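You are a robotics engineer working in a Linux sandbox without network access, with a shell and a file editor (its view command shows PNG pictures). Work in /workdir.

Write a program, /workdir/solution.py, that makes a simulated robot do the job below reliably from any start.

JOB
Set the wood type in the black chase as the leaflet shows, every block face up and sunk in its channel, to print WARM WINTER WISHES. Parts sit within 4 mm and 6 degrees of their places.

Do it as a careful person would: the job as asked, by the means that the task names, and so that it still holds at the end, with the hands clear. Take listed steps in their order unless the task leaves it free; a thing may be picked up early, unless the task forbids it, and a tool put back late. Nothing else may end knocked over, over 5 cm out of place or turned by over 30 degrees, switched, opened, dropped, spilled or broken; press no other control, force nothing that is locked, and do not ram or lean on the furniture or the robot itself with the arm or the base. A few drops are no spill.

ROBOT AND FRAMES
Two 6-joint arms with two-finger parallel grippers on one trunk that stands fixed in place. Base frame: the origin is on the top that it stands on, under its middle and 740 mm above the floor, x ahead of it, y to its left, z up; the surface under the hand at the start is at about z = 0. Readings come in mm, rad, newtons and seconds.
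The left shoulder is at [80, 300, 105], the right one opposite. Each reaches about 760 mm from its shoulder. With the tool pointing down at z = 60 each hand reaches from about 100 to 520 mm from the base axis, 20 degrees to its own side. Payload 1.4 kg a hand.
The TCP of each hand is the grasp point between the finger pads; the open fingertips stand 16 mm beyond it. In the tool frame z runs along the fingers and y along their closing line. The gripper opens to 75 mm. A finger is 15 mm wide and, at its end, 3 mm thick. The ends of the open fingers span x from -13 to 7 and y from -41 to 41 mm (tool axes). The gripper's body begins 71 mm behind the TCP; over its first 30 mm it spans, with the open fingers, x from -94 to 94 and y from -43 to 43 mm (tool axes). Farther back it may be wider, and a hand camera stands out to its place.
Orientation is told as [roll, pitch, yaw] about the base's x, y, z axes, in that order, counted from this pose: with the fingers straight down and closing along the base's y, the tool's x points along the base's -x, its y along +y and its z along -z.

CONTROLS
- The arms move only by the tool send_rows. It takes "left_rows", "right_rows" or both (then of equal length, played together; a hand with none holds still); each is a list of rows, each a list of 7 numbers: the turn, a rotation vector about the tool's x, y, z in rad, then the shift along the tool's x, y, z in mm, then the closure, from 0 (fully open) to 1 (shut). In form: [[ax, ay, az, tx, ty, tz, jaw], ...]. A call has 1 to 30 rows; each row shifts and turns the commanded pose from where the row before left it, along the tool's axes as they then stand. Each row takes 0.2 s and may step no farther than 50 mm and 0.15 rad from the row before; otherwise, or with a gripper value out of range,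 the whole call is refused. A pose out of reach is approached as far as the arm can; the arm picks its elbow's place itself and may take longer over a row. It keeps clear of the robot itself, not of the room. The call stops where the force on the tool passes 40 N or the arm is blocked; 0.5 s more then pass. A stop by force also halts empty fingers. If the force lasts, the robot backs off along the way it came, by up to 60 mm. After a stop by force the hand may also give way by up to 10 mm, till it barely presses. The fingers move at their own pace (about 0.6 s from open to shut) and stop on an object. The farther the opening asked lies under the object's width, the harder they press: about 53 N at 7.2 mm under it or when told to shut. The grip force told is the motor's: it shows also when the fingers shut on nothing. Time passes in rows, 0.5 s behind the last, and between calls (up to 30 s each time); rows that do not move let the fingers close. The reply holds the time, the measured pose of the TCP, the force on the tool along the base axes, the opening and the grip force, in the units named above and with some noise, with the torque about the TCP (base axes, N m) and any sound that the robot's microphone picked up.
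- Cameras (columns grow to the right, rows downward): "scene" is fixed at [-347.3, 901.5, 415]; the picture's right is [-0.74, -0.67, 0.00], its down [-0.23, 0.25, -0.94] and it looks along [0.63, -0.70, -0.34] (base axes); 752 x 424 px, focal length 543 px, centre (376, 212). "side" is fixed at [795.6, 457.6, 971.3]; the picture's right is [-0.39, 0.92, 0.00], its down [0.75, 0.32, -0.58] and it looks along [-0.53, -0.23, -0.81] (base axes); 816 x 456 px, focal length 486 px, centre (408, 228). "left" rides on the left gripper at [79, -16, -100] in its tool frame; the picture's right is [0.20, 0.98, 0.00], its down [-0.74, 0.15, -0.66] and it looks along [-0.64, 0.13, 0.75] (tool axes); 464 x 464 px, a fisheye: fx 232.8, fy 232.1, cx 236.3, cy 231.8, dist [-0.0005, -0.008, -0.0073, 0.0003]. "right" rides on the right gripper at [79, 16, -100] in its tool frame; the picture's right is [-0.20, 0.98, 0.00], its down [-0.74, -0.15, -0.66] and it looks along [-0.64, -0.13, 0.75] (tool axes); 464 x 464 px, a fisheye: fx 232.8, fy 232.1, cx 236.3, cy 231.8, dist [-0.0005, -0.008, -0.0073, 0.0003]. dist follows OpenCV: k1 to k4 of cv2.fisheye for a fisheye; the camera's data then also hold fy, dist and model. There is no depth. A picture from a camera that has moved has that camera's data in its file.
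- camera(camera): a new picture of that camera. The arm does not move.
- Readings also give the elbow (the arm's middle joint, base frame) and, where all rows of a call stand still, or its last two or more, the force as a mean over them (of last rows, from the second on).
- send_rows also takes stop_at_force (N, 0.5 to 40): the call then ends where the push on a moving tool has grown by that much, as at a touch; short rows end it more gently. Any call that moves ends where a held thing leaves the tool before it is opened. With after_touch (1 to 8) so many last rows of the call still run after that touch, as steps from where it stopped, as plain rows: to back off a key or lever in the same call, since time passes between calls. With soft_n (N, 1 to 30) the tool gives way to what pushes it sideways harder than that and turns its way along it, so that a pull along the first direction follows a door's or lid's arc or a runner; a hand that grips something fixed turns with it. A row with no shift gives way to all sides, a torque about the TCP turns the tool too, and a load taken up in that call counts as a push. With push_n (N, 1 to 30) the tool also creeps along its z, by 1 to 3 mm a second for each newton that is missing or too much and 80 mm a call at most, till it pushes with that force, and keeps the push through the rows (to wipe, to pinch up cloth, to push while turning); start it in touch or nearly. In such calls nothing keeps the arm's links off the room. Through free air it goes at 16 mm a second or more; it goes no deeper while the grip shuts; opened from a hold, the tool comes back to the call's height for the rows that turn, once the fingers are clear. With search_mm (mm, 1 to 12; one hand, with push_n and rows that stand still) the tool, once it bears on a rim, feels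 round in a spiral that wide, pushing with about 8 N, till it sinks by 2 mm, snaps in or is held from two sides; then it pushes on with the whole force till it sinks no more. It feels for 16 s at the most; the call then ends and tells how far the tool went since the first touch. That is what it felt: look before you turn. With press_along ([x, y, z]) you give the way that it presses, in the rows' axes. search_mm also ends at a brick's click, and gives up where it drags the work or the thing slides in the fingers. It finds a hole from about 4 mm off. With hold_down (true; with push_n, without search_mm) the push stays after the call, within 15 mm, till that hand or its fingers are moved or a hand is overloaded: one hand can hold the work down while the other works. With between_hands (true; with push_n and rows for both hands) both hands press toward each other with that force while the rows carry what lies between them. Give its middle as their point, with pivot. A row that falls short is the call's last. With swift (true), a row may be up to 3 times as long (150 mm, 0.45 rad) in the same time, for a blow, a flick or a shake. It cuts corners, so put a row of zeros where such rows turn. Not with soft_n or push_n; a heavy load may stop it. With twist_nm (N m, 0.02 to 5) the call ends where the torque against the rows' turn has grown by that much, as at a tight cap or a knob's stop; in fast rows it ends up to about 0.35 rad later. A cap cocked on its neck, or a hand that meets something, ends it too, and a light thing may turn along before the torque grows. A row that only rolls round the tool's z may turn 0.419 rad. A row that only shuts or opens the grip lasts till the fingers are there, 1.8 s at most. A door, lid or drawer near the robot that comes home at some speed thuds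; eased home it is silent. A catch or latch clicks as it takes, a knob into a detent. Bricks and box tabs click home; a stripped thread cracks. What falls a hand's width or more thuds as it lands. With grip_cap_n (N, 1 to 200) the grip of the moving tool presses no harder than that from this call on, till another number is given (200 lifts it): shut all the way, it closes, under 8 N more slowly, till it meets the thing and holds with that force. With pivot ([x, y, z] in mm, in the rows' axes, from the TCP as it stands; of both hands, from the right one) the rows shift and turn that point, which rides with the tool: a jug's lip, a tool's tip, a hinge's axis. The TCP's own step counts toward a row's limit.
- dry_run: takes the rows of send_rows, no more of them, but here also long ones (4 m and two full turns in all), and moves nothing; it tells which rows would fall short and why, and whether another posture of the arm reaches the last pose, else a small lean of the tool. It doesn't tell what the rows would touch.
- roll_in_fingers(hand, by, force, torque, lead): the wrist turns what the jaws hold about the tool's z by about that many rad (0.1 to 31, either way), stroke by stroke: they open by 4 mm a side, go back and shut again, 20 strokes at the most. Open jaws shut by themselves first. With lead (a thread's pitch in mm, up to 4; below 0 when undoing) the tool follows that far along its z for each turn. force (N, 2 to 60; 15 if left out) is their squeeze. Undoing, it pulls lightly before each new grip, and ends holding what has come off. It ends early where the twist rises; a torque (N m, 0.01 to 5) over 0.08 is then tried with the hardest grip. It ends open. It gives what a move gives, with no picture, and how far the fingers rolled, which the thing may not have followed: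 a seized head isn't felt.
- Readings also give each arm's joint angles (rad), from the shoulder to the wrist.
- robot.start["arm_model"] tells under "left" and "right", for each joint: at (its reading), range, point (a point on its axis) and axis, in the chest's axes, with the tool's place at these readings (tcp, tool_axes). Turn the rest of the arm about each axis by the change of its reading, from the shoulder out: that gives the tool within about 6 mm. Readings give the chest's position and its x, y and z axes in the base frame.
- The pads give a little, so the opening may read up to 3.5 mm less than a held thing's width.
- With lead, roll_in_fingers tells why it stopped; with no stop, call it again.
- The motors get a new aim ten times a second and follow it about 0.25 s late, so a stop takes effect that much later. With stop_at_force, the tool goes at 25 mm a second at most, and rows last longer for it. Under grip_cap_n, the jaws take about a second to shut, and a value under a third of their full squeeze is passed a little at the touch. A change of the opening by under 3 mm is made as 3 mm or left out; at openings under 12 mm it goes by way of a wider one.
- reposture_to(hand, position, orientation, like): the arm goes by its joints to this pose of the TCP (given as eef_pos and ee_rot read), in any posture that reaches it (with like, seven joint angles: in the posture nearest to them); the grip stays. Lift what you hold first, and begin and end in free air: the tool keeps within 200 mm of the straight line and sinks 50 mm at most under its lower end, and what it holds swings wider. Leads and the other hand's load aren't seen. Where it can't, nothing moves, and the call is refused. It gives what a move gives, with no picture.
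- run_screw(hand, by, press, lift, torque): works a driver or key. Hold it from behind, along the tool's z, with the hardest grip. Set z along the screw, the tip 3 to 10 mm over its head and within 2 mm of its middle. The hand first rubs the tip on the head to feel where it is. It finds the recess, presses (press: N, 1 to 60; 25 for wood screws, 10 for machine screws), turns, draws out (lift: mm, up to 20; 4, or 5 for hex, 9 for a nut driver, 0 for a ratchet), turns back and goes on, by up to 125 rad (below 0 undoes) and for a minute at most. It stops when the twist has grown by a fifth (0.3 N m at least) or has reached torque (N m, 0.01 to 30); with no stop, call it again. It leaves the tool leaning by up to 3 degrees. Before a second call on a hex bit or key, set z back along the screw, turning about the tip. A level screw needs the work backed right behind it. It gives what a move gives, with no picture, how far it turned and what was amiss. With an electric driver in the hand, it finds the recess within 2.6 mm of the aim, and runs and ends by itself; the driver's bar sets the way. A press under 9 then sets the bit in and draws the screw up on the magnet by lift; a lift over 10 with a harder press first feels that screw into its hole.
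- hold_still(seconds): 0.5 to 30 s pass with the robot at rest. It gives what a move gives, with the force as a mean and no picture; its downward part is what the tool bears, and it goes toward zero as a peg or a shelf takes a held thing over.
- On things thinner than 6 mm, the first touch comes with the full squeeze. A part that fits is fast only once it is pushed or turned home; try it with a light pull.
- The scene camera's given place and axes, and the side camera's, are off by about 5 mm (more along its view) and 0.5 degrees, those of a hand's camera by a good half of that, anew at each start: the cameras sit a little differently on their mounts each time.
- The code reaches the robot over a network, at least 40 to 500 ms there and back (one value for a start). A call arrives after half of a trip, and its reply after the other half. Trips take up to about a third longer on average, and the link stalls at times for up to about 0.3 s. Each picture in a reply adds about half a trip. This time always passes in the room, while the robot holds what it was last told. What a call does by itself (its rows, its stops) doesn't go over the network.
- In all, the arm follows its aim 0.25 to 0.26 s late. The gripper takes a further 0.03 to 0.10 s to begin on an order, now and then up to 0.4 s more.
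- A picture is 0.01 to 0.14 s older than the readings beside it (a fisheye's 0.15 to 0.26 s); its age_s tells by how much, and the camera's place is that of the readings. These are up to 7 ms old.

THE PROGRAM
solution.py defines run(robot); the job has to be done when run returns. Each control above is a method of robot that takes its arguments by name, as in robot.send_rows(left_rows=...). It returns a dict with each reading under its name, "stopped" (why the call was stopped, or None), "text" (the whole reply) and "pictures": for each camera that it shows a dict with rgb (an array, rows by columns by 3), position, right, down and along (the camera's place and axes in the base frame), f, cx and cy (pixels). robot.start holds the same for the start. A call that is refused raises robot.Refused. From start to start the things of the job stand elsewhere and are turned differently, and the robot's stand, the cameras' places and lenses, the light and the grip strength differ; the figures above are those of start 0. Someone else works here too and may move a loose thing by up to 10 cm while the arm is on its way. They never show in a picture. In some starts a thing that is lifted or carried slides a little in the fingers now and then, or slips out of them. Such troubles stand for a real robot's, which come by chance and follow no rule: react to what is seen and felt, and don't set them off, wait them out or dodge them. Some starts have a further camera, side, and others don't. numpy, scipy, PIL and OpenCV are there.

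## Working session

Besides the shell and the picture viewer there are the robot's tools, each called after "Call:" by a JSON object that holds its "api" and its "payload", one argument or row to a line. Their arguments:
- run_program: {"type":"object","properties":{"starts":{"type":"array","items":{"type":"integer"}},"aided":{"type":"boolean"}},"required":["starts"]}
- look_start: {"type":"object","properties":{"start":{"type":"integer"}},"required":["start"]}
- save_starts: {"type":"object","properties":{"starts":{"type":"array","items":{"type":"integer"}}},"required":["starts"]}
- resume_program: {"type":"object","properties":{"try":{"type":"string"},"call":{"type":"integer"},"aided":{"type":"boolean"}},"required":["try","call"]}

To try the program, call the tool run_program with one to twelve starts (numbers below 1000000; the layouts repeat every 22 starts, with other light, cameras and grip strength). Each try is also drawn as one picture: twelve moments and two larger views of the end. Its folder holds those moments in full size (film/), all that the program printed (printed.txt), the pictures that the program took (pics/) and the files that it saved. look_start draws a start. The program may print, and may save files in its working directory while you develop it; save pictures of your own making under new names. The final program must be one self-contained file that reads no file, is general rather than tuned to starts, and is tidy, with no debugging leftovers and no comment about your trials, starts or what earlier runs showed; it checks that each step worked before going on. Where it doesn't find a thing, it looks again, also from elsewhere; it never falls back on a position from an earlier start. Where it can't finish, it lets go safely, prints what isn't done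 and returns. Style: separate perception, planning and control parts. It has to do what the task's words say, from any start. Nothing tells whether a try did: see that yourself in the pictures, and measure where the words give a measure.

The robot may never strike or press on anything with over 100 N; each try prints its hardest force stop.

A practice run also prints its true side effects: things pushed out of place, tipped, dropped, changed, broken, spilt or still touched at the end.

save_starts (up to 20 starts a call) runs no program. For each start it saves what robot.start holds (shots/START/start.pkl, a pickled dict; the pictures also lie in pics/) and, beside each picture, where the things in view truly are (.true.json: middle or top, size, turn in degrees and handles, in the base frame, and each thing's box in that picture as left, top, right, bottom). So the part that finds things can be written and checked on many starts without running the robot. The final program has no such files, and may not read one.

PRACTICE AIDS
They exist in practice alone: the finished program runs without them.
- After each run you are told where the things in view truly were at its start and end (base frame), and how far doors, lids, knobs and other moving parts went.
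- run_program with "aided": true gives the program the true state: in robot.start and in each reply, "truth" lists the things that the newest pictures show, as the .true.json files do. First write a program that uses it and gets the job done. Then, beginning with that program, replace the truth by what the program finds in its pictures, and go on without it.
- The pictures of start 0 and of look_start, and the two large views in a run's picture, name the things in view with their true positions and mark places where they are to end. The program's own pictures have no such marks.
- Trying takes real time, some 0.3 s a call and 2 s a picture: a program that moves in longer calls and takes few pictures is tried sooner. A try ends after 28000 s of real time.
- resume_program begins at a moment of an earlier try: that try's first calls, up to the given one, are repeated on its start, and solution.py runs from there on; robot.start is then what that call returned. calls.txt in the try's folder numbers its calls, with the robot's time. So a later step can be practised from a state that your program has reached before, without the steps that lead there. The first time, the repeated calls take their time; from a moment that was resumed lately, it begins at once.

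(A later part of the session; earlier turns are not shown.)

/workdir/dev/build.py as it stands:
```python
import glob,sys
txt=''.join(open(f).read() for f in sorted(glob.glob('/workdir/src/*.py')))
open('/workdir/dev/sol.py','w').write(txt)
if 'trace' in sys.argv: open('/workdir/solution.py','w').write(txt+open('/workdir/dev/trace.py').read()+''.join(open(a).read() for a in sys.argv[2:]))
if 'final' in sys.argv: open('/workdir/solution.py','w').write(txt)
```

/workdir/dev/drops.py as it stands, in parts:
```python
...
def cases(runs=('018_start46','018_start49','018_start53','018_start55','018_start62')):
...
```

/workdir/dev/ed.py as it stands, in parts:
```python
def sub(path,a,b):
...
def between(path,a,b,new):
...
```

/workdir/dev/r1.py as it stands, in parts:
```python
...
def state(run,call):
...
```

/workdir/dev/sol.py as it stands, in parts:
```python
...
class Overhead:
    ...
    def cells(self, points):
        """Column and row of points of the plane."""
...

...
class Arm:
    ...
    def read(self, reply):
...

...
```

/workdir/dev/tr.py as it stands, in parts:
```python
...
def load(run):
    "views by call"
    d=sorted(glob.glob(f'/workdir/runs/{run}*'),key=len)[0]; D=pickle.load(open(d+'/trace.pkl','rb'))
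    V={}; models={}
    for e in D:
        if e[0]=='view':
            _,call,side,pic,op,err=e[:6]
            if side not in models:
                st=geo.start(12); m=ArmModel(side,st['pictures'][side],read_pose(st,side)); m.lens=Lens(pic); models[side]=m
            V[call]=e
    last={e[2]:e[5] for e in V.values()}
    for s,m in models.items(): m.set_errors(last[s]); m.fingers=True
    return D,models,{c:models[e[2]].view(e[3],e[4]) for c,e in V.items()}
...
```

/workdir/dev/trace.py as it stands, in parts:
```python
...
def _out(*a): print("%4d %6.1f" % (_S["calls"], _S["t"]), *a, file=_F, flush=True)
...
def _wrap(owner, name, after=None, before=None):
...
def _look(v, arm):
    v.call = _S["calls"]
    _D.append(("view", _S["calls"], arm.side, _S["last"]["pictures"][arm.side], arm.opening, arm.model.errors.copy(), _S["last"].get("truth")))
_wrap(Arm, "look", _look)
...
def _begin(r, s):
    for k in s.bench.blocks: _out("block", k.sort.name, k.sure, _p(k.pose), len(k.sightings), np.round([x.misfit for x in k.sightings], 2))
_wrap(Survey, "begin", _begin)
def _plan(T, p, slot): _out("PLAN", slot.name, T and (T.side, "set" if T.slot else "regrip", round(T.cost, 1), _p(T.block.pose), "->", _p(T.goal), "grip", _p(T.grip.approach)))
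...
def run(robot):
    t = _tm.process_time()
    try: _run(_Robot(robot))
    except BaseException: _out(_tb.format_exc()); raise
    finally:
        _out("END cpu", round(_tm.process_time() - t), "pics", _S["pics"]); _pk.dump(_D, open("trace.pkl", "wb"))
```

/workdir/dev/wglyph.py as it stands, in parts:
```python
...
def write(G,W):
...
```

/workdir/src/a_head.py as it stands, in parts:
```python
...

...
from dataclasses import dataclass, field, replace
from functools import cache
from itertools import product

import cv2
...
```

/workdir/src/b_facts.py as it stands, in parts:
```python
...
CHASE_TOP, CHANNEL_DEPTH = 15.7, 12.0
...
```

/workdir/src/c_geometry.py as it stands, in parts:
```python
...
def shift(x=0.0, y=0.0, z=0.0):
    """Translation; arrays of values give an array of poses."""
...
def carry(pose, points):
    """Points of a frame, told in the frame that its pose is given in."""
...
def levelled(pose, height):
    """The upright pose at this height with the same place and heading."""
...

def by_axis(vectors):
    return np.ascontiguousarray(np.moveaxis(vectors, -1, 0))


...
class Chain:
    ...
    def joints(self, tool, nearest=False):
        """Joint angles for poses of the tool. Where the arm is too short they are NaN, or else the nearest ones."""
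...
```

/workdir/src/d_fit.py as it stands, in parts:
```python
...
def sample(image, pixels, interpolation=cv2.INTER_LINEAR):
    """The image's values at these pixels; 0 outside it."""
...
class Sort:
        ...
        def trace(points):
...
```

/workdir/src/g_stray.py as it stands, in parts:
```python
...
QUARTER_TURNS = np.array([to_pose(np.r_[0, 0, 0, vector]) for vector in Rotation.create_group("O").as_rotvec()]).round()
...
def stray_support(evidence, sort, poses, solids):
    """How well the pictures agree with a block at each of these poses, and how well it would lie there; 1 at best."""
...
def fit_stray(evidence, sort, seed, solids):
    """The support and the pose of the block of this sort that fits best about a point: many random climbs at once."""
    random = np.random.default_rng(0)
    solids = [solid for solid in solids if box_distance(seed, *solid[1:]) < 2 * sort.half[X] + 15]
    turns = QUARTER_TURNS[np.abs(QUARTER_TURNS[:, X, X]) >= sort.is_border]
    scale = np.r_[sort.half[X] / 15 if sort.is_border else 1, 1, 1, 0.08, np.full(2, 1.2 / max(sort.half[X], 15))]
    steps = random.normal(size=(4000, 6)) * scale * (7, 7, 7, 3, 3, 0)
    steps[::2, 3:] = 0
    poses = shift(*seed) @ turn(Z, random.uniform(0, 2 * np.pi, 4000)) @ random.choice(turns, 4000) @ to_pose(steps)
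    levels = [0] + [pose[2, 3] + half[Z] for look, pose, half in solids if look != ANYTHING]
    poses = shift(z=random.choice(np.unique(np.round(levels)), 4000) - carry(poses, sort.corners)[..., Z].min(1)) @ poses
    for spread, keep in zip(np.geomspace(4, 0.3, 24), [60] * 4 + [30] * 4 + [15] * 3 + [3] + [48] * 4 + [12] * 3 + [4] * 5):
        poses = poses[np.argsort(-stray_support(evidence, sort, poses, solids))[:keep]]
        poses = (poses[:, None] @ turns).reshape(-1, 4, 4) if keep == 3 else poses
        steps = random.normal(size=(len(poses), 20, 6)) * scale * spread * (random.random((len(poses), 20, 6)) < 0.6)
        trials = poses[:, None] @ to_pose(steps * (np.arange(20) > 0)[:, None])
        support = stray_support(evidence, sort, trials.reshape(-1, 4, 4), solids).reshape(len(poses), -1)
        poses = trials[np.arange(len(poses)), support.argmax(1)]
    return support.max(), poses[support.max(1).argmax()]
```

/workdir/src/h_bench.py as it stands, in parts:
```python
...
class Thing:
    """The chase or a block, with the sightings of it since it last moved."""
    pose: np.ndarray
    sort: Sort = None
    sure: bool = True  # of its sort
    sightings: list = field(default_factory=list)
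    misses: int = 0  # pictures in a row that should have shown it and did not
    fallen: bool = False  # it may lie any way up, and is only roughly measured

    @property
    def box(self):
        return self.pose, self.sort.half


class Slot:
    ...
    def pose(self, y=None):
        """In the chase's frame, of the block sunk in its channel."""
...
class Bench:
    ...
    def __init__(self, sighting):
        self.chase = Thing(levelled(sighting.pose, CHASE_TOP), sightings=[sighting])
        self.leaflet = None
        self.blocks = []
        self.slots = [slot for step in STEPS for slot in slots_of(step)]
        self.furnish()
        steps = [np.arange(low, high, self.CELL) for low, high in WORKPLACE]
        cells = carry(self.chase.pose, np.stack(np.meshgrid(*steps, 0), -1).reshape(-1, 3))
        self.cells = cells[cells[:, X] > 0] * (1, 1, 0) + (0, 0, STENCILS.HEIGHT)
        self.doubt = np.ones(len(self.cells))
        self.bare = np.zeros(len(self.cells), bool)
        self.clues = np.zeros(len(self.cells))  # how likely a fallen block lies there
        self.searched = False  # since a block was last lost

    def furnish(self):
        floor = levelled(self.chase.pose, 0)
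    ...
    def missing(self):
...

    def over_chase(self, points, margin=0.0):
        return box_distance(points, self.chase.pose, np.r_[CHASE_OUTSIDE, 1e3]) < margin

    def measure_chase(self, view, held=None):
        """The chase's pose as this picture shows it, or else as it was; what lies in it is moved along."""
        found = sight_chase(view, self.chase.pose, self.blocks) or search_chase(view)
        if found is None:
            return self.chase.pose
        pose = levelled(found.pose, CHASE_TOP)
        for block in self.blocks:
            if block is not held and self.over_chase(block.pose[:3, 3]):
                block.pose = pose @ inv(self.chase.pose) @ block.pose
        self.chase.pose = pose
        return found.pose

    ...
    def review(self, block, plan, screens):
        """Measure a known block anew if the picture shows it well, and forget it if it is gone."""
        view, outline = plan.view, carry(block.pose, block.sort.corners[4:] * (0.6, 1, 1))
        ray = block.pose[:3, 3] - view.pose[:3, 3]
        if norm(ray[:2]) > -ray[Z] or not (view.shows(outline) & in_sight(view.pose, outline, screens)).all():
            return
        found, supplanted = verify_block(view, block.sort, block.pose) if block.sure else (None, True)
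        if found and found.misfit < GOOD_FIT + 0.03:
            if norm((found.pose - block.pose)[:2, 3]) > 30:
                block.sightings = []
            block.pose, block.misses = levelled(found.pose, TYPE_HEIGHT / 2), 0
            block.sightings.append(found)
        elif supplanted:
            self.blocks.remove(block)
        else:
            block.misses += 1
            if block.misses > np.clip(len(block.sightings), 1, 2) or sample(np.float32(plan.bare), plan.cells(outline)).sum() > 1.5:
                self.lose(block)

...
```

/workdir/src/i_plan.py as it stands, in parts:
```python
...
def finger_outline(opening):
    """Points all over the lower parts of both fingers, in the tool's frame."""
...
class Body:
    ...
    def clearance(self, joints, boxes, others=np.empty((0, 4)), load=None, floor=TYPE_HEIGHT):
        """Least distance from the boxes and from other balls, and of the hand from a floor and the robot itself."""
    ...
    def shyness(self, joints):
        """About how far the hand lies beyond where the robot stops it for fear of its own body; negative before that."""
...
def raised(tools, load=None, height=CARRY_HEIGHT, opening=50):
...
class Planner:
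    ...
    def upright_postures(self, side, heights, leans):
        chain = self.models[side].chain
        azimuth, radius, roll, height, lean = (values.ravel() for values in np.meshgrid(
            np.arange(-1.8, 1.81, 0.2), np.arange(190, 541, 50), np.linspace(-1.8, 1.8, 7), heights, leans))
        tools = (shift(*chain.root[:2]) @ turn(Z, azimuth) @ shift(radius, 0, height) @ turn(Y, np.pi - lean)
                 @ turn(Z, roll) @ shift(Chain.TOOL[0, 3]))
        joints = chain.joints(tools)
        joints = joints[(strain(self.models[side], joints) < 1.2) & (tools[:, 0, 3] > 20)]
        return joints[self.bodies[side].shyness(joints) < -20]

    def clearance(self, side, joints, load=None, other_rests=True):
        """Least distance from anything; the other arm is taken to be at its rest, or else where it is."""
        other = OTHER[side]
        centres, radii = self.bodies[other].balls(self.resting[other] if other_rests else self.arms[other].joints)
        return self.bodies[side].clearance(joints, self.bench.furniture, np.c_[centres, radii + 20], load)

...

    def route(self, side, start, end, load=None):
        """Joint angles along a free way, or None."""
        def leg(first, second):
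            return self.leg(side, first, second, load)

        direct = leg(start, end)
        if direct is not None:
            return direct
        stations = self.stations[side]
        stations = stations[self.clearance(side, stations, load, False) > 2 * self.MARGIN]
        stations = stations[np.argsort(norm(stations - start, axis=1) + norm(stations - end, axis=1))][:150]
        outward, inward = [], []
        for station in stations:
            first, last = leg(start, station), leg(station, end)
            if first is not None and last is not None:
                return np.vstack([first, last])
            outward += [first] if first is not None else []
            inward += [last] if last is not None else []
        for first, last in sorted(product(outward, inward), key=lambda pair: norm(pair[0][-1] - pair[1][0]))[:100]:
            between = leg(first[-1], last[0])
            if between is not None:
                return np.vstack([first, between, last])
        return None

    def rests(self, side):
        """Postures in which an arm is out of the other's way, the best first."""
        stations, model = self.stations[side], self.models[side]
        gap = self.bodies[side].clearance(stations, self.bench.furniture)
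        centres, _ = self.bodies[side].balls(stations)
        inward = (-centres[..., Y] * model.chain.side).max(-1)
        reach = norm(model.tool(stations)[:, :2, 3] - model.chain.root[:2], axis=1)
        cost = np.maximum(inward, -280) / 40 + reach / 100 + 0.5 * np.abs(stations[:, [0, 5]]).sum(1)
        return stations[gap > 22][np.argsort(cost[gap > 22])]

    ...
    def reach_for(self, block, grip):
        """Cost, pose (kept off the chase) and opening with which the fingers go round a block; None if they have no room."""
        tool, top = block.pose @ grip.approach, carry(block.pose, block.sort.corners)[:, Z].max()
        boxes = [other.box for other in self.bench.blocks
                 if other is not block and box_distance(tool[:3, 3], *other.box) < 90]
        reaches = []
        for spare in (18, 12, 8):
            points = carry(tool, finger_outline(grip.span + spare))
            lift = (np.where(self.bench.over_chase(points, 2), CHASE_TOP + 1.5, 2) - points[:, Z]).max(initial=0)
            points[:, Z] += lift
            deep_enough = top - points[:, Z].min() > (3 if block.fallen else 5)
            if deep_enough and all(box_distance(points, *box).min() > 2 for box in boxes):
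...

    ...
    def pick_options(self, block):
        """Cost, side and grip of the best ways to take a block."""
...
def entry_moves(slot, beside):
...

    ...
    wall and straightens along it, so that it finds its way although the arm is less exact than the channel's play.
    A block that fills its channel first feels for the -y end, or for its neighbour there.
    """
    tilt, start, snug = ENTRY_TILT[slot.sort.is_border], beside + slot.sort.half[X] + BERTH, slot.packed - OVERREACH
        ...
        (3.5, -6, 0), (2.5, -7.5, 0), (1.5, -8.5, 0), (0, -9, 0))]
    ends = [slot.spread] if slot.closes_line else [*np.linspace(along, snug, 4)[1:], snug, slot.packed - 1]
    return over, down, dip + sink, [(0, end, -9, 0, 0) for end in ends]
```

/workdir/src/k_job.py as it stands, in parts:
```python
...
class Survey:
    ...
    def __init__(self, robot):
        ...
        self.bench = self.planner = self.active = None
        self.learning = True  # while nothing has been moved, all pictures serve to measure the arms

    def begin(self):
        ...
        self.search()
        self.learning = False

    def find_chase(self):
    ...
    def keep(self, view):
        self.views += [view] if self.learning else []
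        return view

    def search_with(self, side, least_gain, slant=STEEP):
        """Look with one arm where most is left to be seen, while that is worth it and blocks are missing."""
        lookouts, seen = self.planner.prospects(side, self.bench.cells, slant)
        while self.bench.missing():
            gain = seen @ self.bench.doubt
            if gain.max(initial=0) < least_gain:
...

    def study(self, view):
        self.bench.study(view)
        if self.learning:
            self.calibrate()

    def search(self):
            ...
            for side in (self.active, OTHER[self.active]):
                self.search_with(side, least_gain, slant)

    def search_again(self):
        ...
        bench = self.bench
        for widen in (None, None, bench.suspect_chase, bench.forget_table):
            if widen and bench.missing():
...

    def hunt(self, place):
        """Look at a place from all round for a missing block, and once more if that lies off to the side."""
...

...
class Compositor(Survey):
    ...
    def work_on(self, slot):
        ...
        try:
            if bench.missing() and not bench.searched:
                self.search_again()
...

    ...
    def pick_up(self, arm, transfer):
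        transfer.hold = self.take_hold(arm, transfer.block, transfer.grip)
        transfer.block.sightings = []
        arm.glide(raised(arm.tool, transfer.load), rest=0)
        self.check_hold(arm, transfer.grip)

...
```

```bash
cd /workdir/dev; cat > e.py <<'EOF'
from ed import *
# imports
sub('a_head.py','from functools import cache\n','from functools import cache\nfrom heapq import heappop, heappush\n')
sub('c_geometry.py','def by_axis(vectors):','''def in_batches(function, cases, size=400):
    """A function's values for many cases, taken a few at a time to spare memory."""
    return np.concatenate([function(cases[first:first + size]) for first in range(0, max(len(cases), 1), size)])


def by_axis(vectors):''')
# router
between('i_plan.py','    def route(self','    def rests(self','''    def route(self, side, start, end, load=None):
        """Joint angles along a free way, or None. Legs are tried from station to station, the most promising first."""
        @cache
        def leg(first, second):
            return self.leg(side, stops[first], stops[second], load)

        stops = np.array([start, end])
        if leg(0, 1) is not None:
            return leg(0, 1)
        stations = self.stations[side]
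        stops = np.vstack([stops, stations[self.clearance(side, stations, load, False) > 2 * self.MARGIN]])
        lengths = cdist(*[stops * (1, 1, 1, 1, 1, 0.4)] * 2) + 0.1
        queue, reached = [(0, 0, (0,))], {}
        while queue and 1 not in reached:
            _, length, way = heappop(queue)
            last = way[-1]
            if last not in reached and (last == 0 or leg(*way[-2:]) is not None):
                reached[last] = way
                for stop in {1, *np.argsort(lengths[last])[:25 if last else 150]} - reached.keys():
                    onward = length + lengths[last, stop]
                    heappush(queue, (onward + 1.5 * lengths[stop, 1], onward, (*way, stop)))
        legs, way = [], reached.get(1, ())
        while len(way) > 1:
            farthest = next(i for i in range(len(way) - 1, 0, -1) if leg(way[0], way[i]) is not None)
            legs.append(leg(way[0], way[farthest]))
            way = way[farthest:]
        return np.vstack(legs) if legs else None

''')
sub('i_plan.py','''        return self.bodies[side].clearance(joints, self.bench.furniture, np.c_[centres, radii + 20], load)''',
'''        others = np.c_[centres, radii + 20]
        return in_batches(lambda some: self.bodies[side].clearance(some, self.bench.furniture, others, load), joints)''')
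sub('i_plan.py','''        return joints[self.bodies[side].shyness(joints) < -20]''','''        return joints[in_batches(self.bodies[side].shyness, joints) < -20]''')
# narrow blocks
sub('i_plan.py','''    A block that fills its channel first feels for the -y end, or for its neighbour there.
''','''    A block that fills its channel first feels for the -y end, or for its neighbour there. One that is narrower
    than the fingers stops short of its neighbour, and is pushed up to it by the next.
''')
sub('i_plan.py','''    ends = [slot.spread] if slot.closes_line else [*np.linspace(along, snug, 4)[1:], snug, slot.packed - 1]
''','''    if slot.closes_line:
        ends = [slot.spread]
    elif slot.sort.width < 20:
        ends = [max(start - 3, slot.packed + 5)]
    else:
        ends = [*np.linspace(along, snug, 4)[1:], snug, slot.packed - 1]
''')
# fingers in channels
sub('i_plan.py','''            points = carry(tool, finger_outline(grip.span + spare))
            lift = (np.where(self.bench.over_chase(points, 2), CHASE_TOP + 1.5, 2) - points[:, Z]).max(initial=0)
            points[:, Z] += lift
''','''            shut, points = (carry(tool, finger_outline(opening)) for opening in (grip.span, grip.span + spare))
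            floor = np.maximum(self.bench.floor(shut), self.bench.floor(points)) + (-0.5 if block.fallen else 1.5)
            lift = (np.maximum(floor, 2) - points[:, Z]).max(initial=0)
            points[:, Z] += lift
''')
sub('h_bench.py','''    def measure_chase(self''','''    def floor(self, points):
        """The height of the table, the chase's top or a channel's bottom under these points, reckoned on the high side."""
        x, y, _ = carry(inv(self.chase.pose), points).T
        in_channel = np.any([(np.abs(x - slot.x) < slot.sort.half[Y] - 2) & (np.abs(y) < slot.channel_end - 3)
                             for slot in self.slots], 0)
        return self.over_chase(points, 2) * CHASE_TOP - in_channel * (CHANNEL_DEPTH - 3)

    def measure_chase(self''')
# strays
sub('g_stray.py','''    poses = shift(z=random.choice(np.unique(np.round(levels)), 4000) - carry(poses, sort.corners)[..., Z].min(1)) @ poses
    for spread, keep in zip(np.geomspace(4, 0.3, 24), [60] * 4 + [30] * 4 + [15] * 3 + [3] + [48] * 4 + [12] * 3 + [4] * 5):
        poses = poses[np.argsort(-stray_support(evidence, sort, poses, solids))[:keep]]
''','''    poses = shift(z=random.choice(np.unique(np.round(levels)), 4000) - carry(poses, sort.corners)[..., Z].min(1)) @ poses
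    for spread, keep in zip(np.geomspace(4, 0.3, 24), [60] * 4 + [30] * 4 + [15] * 3 + [3] + [48] * 4 + [12] * 3 + [4] * 5):
        poses = poses[np.argsort(-supports(poses))[:keep]]
''')
sub('g_stray.py','''        support = stray_support(evidence, sort, trials.reshape(-1, 4, 4), solids).reshape(len(poses), -1)
        poses = trials[np.arange(len(poses)), support.argmax(1)]
    return support.max(), poses[support.max(1).argmax()]
''','''        support = supports(trials.reshape(-1, 4, 4)).reshape(len(poses), -1)
        poses = trials[np.arange(len(poses)), support.argmax(1)]
    return support.max(), come_to_rest(sort, poses[support.max(1).argmax()], levels)


def come_to_rest(sort, pose, levels):
    """A block that seems to lie nearly flat and nearly at one of these heights lies just so."""
    way_up = QUARTER_TURNS[(pose @ QUARTER_TURNS)[:, 2, Z].argmax()]
    flat = levelled(pose @ way_up, pose[2, 3]) @ inv(way_up)
    gap = min(np.subtract(levels, carry(flat, sort.corners)[:, Z].min()), key=abs)
    near = abs(gap) < 3 and norm(carry(flat, sort.corners) - carry(pose, sort.corners), axis=1).max() < 4
    return shift(z=gap) @ flat if near else pose
''')
sub('g_stray.py','''    random = np.random.default_rng(0)
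''','''    def supports(poses):
        return in_batches(lambda some: stray_support(evidence, sort, some, solids), poses)

    random = np.random.default_rng(0)
''')
# bench
sub('h_bench.py','''        self.searched = False  # since a block was last lost
''','''        self.searched = False  # since a block was last lost
        self.surveying = True  # while nothing has been moved, all pictures serve to measure the arms
''')
sub('h_bench.py','''    def over_chase(self''','''    def wanting(self):
        """Whether to search on: a block is missing, and no fallen one is known, which might hide it and so comes first."""
        return bool(self.missing()) and not any(block.fallen for block in self.blocks)

    def end_survey(self):
        self.surveying = False
        for thing in self.blocks + [self.chase]:
            thing.sightings = []

    def over_chase(self''')
sub('h_bench.py','''    """The chase or a block, with the sightings of it since it last moved."""''','''    """The chase or a block, with the sightings of it during the first survey."""''')
sub('h_bench.py','''    misses: int = 0  # pictures in a row that should have shown it and did not''','''    misses: int = 0  # pictures of the survey in a row that should have shown it and did not''')
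sub('h_bench.py','''            block.sightings.append(found)
''','''            block.sightings += [found] * self.surveying
''')
sub('h_bench.py','''            block.misses += 1
            if block.misses > np.clip(len(block.sightings), 1, 2) or sample(np.float32(plan.bare), plan.cells(outline)).sum() > 1.5:
''','''            block.misses += self.surveying
            bared = sample(np.float32(plan.bare), plan.cells(outline)).sum() > 1.5
            if bared or (self.surveying and block.misses > np.clip(len(block.sightings), 1, 2)):
''')
sub('h_bench.py','''            block.misses += self.surveying
''','''            block.misses += 1
''')
sub('h_bench.py','''    misses: int = 0  # pictures of the survey in a row''','''    misses: int = 0  # pictures in a row''')
# job
sub('k_job.py','''        self.learning = True  # while nothing has been moved, all pictures serve to measure the arms
''','')
sub('k_job.py','''        self.learning = False
''','''        self.bench.end_survey()
        self.views.clear()
''')
sub('k_job.py','''        self.views += [view] if self.learning else []
''','''        if self.bench is None or self.bench.surveying:
            self.views.append(view)
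''')
sub('k_job.py','''        if self.learning:
''','''        if self.bench.surveying:
''')
sub('k_job.py','''        while self.bench.missing():
            gain''','''        while self.bench.wanting():
            gain''')
sub('k_job.py','''                self.search_with(side, least_gain, slant)
''','''                if self.bench.wanting():
                    self.search_with(side, least_gain, slant)
''')
between('k_job.py','''        for widen in (None, None''','''    def hunt(self''','''        for widen in (None, None, bench.suspect_chase, bench.forget_table, None):
            if widen and bench.wanting():
                widen()
            while bench.wanting() and bench.clues.any():
                self.hunt(bench.cells[bench.clues.argmax()])
            self.search()
        if bench.wanting() or not bench.missing():
            bench.searched, bench.clues[:] = True, 0

''')
sub('k_job.py','''            if bench.missing() and not bench.searched:''','''            if bench.wanting() and not bench.searched:''')
sub('k_job.py','''        transfer.block.sightings = []
''','')
EOF
PYTHONPATH=. python3 e.py; python3 - <<'EOF'
import re
s=open('/workdir/dev/trace.py').read()
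s=s.replace('''_wrap(Survey, "begin", _begin)''','''_wrap(Bench, "end_survey", None, lambda b: _begin(None, b))''').replace("for k in s.bench.blocks: _out(\"block\"","for k in s.blocks: _out(\"block\"")
s=s.replace('''"pics", _S["pics"]);''','''"pics", _S["pics"], "rss", __import__("resource").getrusage(0).ru_maxrss // 1000);''')
s=s.replace('''_D.append(("view", _S["calls"], arm.side, _S["last"]["pictures"][arm.side], arm.opening''','''pic = dict(_S["last"]["pictures"][arm.side]); pic["rgb"] = cv2.imencode(".png", pic["rgb"])[1]
    _D.append(("view", _S["calls"], arm.side, pic, arm.opening''')
open('/workdir/dev/trace.py','w').write(s)
s=open('/workdir/dev/tr.py').read()
s=s.replace("            _,call,side,pic,op,err=e[:6]\n","            _,call,side,pic,op,err=e[:6]\n            if pic['rgb'].ndim<3: pic['rgb']=cv2.imdecode(pic['rgb'],1)\n")
open('/workdir/dev/tr.py','w').write(s)
EOF
python3 build.py; cat > b2.py <<'EOF'
from r1 import *
import resource
D,M,V,b,P,arms=state('026_start61',94); del V
side='left'; q=arms[side].joints; m=M[side]
blk=[k for k in b.blocks if k.sort.is_border and k.pose[1,3]>0][0]
for c,s,g in P.pick_options(blk)[:3]:
    e=m.joints(raised(blk.pose@g.approach),nearest=True); t=time.time(); r=P.route(side,q,e); print(r is not None and (len(r),P.clearance(side,r,None,False).min()),time.time()-t)
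print(r[::4])
EOF
python3 b2.py
```

```text
False 0.6046864986419678
False 0.6333494186401367
False 0.6182389259338379Traceback (most recent call last):
  File "/workdir/dev/b2.py", line 8, in <module>
    print(r[::4])
          ~^^^^^
TypeError: 'NoneType' object is not subscriptable
```

```bash
cd /workdir; ls; ls dev runs; wc -l src/*.py; free -m; cat dev/b2.py
```

```text
dev
pics
runs
shots
solution.py
src
start0
view
dev:
a1.py
a2.py
a3.py
a4.py
a5.py
a6.py
b1.py
b2.py
blockfit.py
build.py
chase_xy.pkl
chasefit.py
drops.py
dry_sets.pkl
e.py
ed.py
explib.py
f1.py
f2.py
finger.pkl
g1.py
g2.py
g3.py
geo.py
glyph0.pkl
glyphs0.py
h1.py
h2.py
h3.py
h4.py
h5.py
h6.py
h7.py
hunt0.py
hunt1.py
hunt2.py
hunt3.py
i1.py
ins.py
j1.py
k1.py
k2.py
k3.py
kin.py
last_solution.py
lg.sh
m1.py
moves.pkl
n1.py
n2.py
n3.py
n4.py
o1.txt
o2.txt
obs12.pkl
obs12b.pkl
p1.py
p2.py
plot.py
q1.py
q2.py
q3.py
q4.py
q5.py
r1.py
r2.py
r3.py
r4.py
r5.py
r6.py
s1.py
s2.py
s3.py
s4.py
s5.py
s6.py
s7.py
s8.py
s9.py
sol.py
t1.py
t2.py
t3.py
t4.py
t5.py
t6.py
t7.py
t8.py
t9.py
tr.py
trace.py
u1.py
u2.py
u3.py
u4.py
v1.py
v2.py
v3.py
v4.py
v5.py
v6.py
v7.py
v8.py
v9.py
w1.py
w2.py
wglyph.py
x1.py
x2.py
x3.py
x4.py
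x5.py
x6.py
x7.py

runs:
002_start1
003_start3
004_start3
005_start12
006_start12
007_start12
008_start17
008_start4
009_start7
010_start1
010_start12
010_start3
010_start7
011_start22
011_start23
011_start25
011_start26
011_start30
011_start32
012_start22
013_start22
014_start32
015_start26
016_start26
017_start24
017_start27
017_start28
017_start29
017_start31
017_start33
017_start35
017_start36
017_start37
017_start38
017_start39
017_start40
018_start46
018_start49
018_start50
018_start53
018_start55
018_start62
019_start47
020_start47
021_start47
022_start28
023_start44
023_start48
024_start44
025_start29
025_start36
025_start44
025_start45
025_start46
025_start50
025_start52
025_start62
026_start34
026_start41
026_start54
026_start57
026_start59
026_start60
026_start61
026_start69
026_start70
026_start71
026_start75
026_start77
    20 src/a_head.py
    23 src/b_facts.py
    36 src/b_glyphs.py
    33 src/b_glyphs_tail.py
   152 src/c_geometry.py
   217 src/d_fit.py
   114 src/e_edges.py
   109 src/f_calib.py
   259 src/g_search.py
   162 src/g_stray.py
   289 src/h_bench.py
   457 src/i_plan.py
   191 src/j_control.py
   516 src/k_job.py
  2578 total
               total        used        free      shared  buff/cache   available
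Mem:            3984         263        3816          13          58        3721
Swap:              0           0           0
from r1 import *
import resource
D,M,V,b,P,arms=state('026_start61',94); del V
side='left'; q=arms[side].joints; m=M[side]
blk=[k for k in b.blocks if k.sort.is_border and k.pose[1,3]>0][0]
for c,s,g in P.pick_options(blk)[:3]:
    e=m.joints(raised(blk.pose@g.approach),nearest=True); t=time.time(); r=P.route(side,q,e); print(r is not None and (len(r),P.clearance(side,r,None,False).min()),time.time()-t)
print(r[::4])
```

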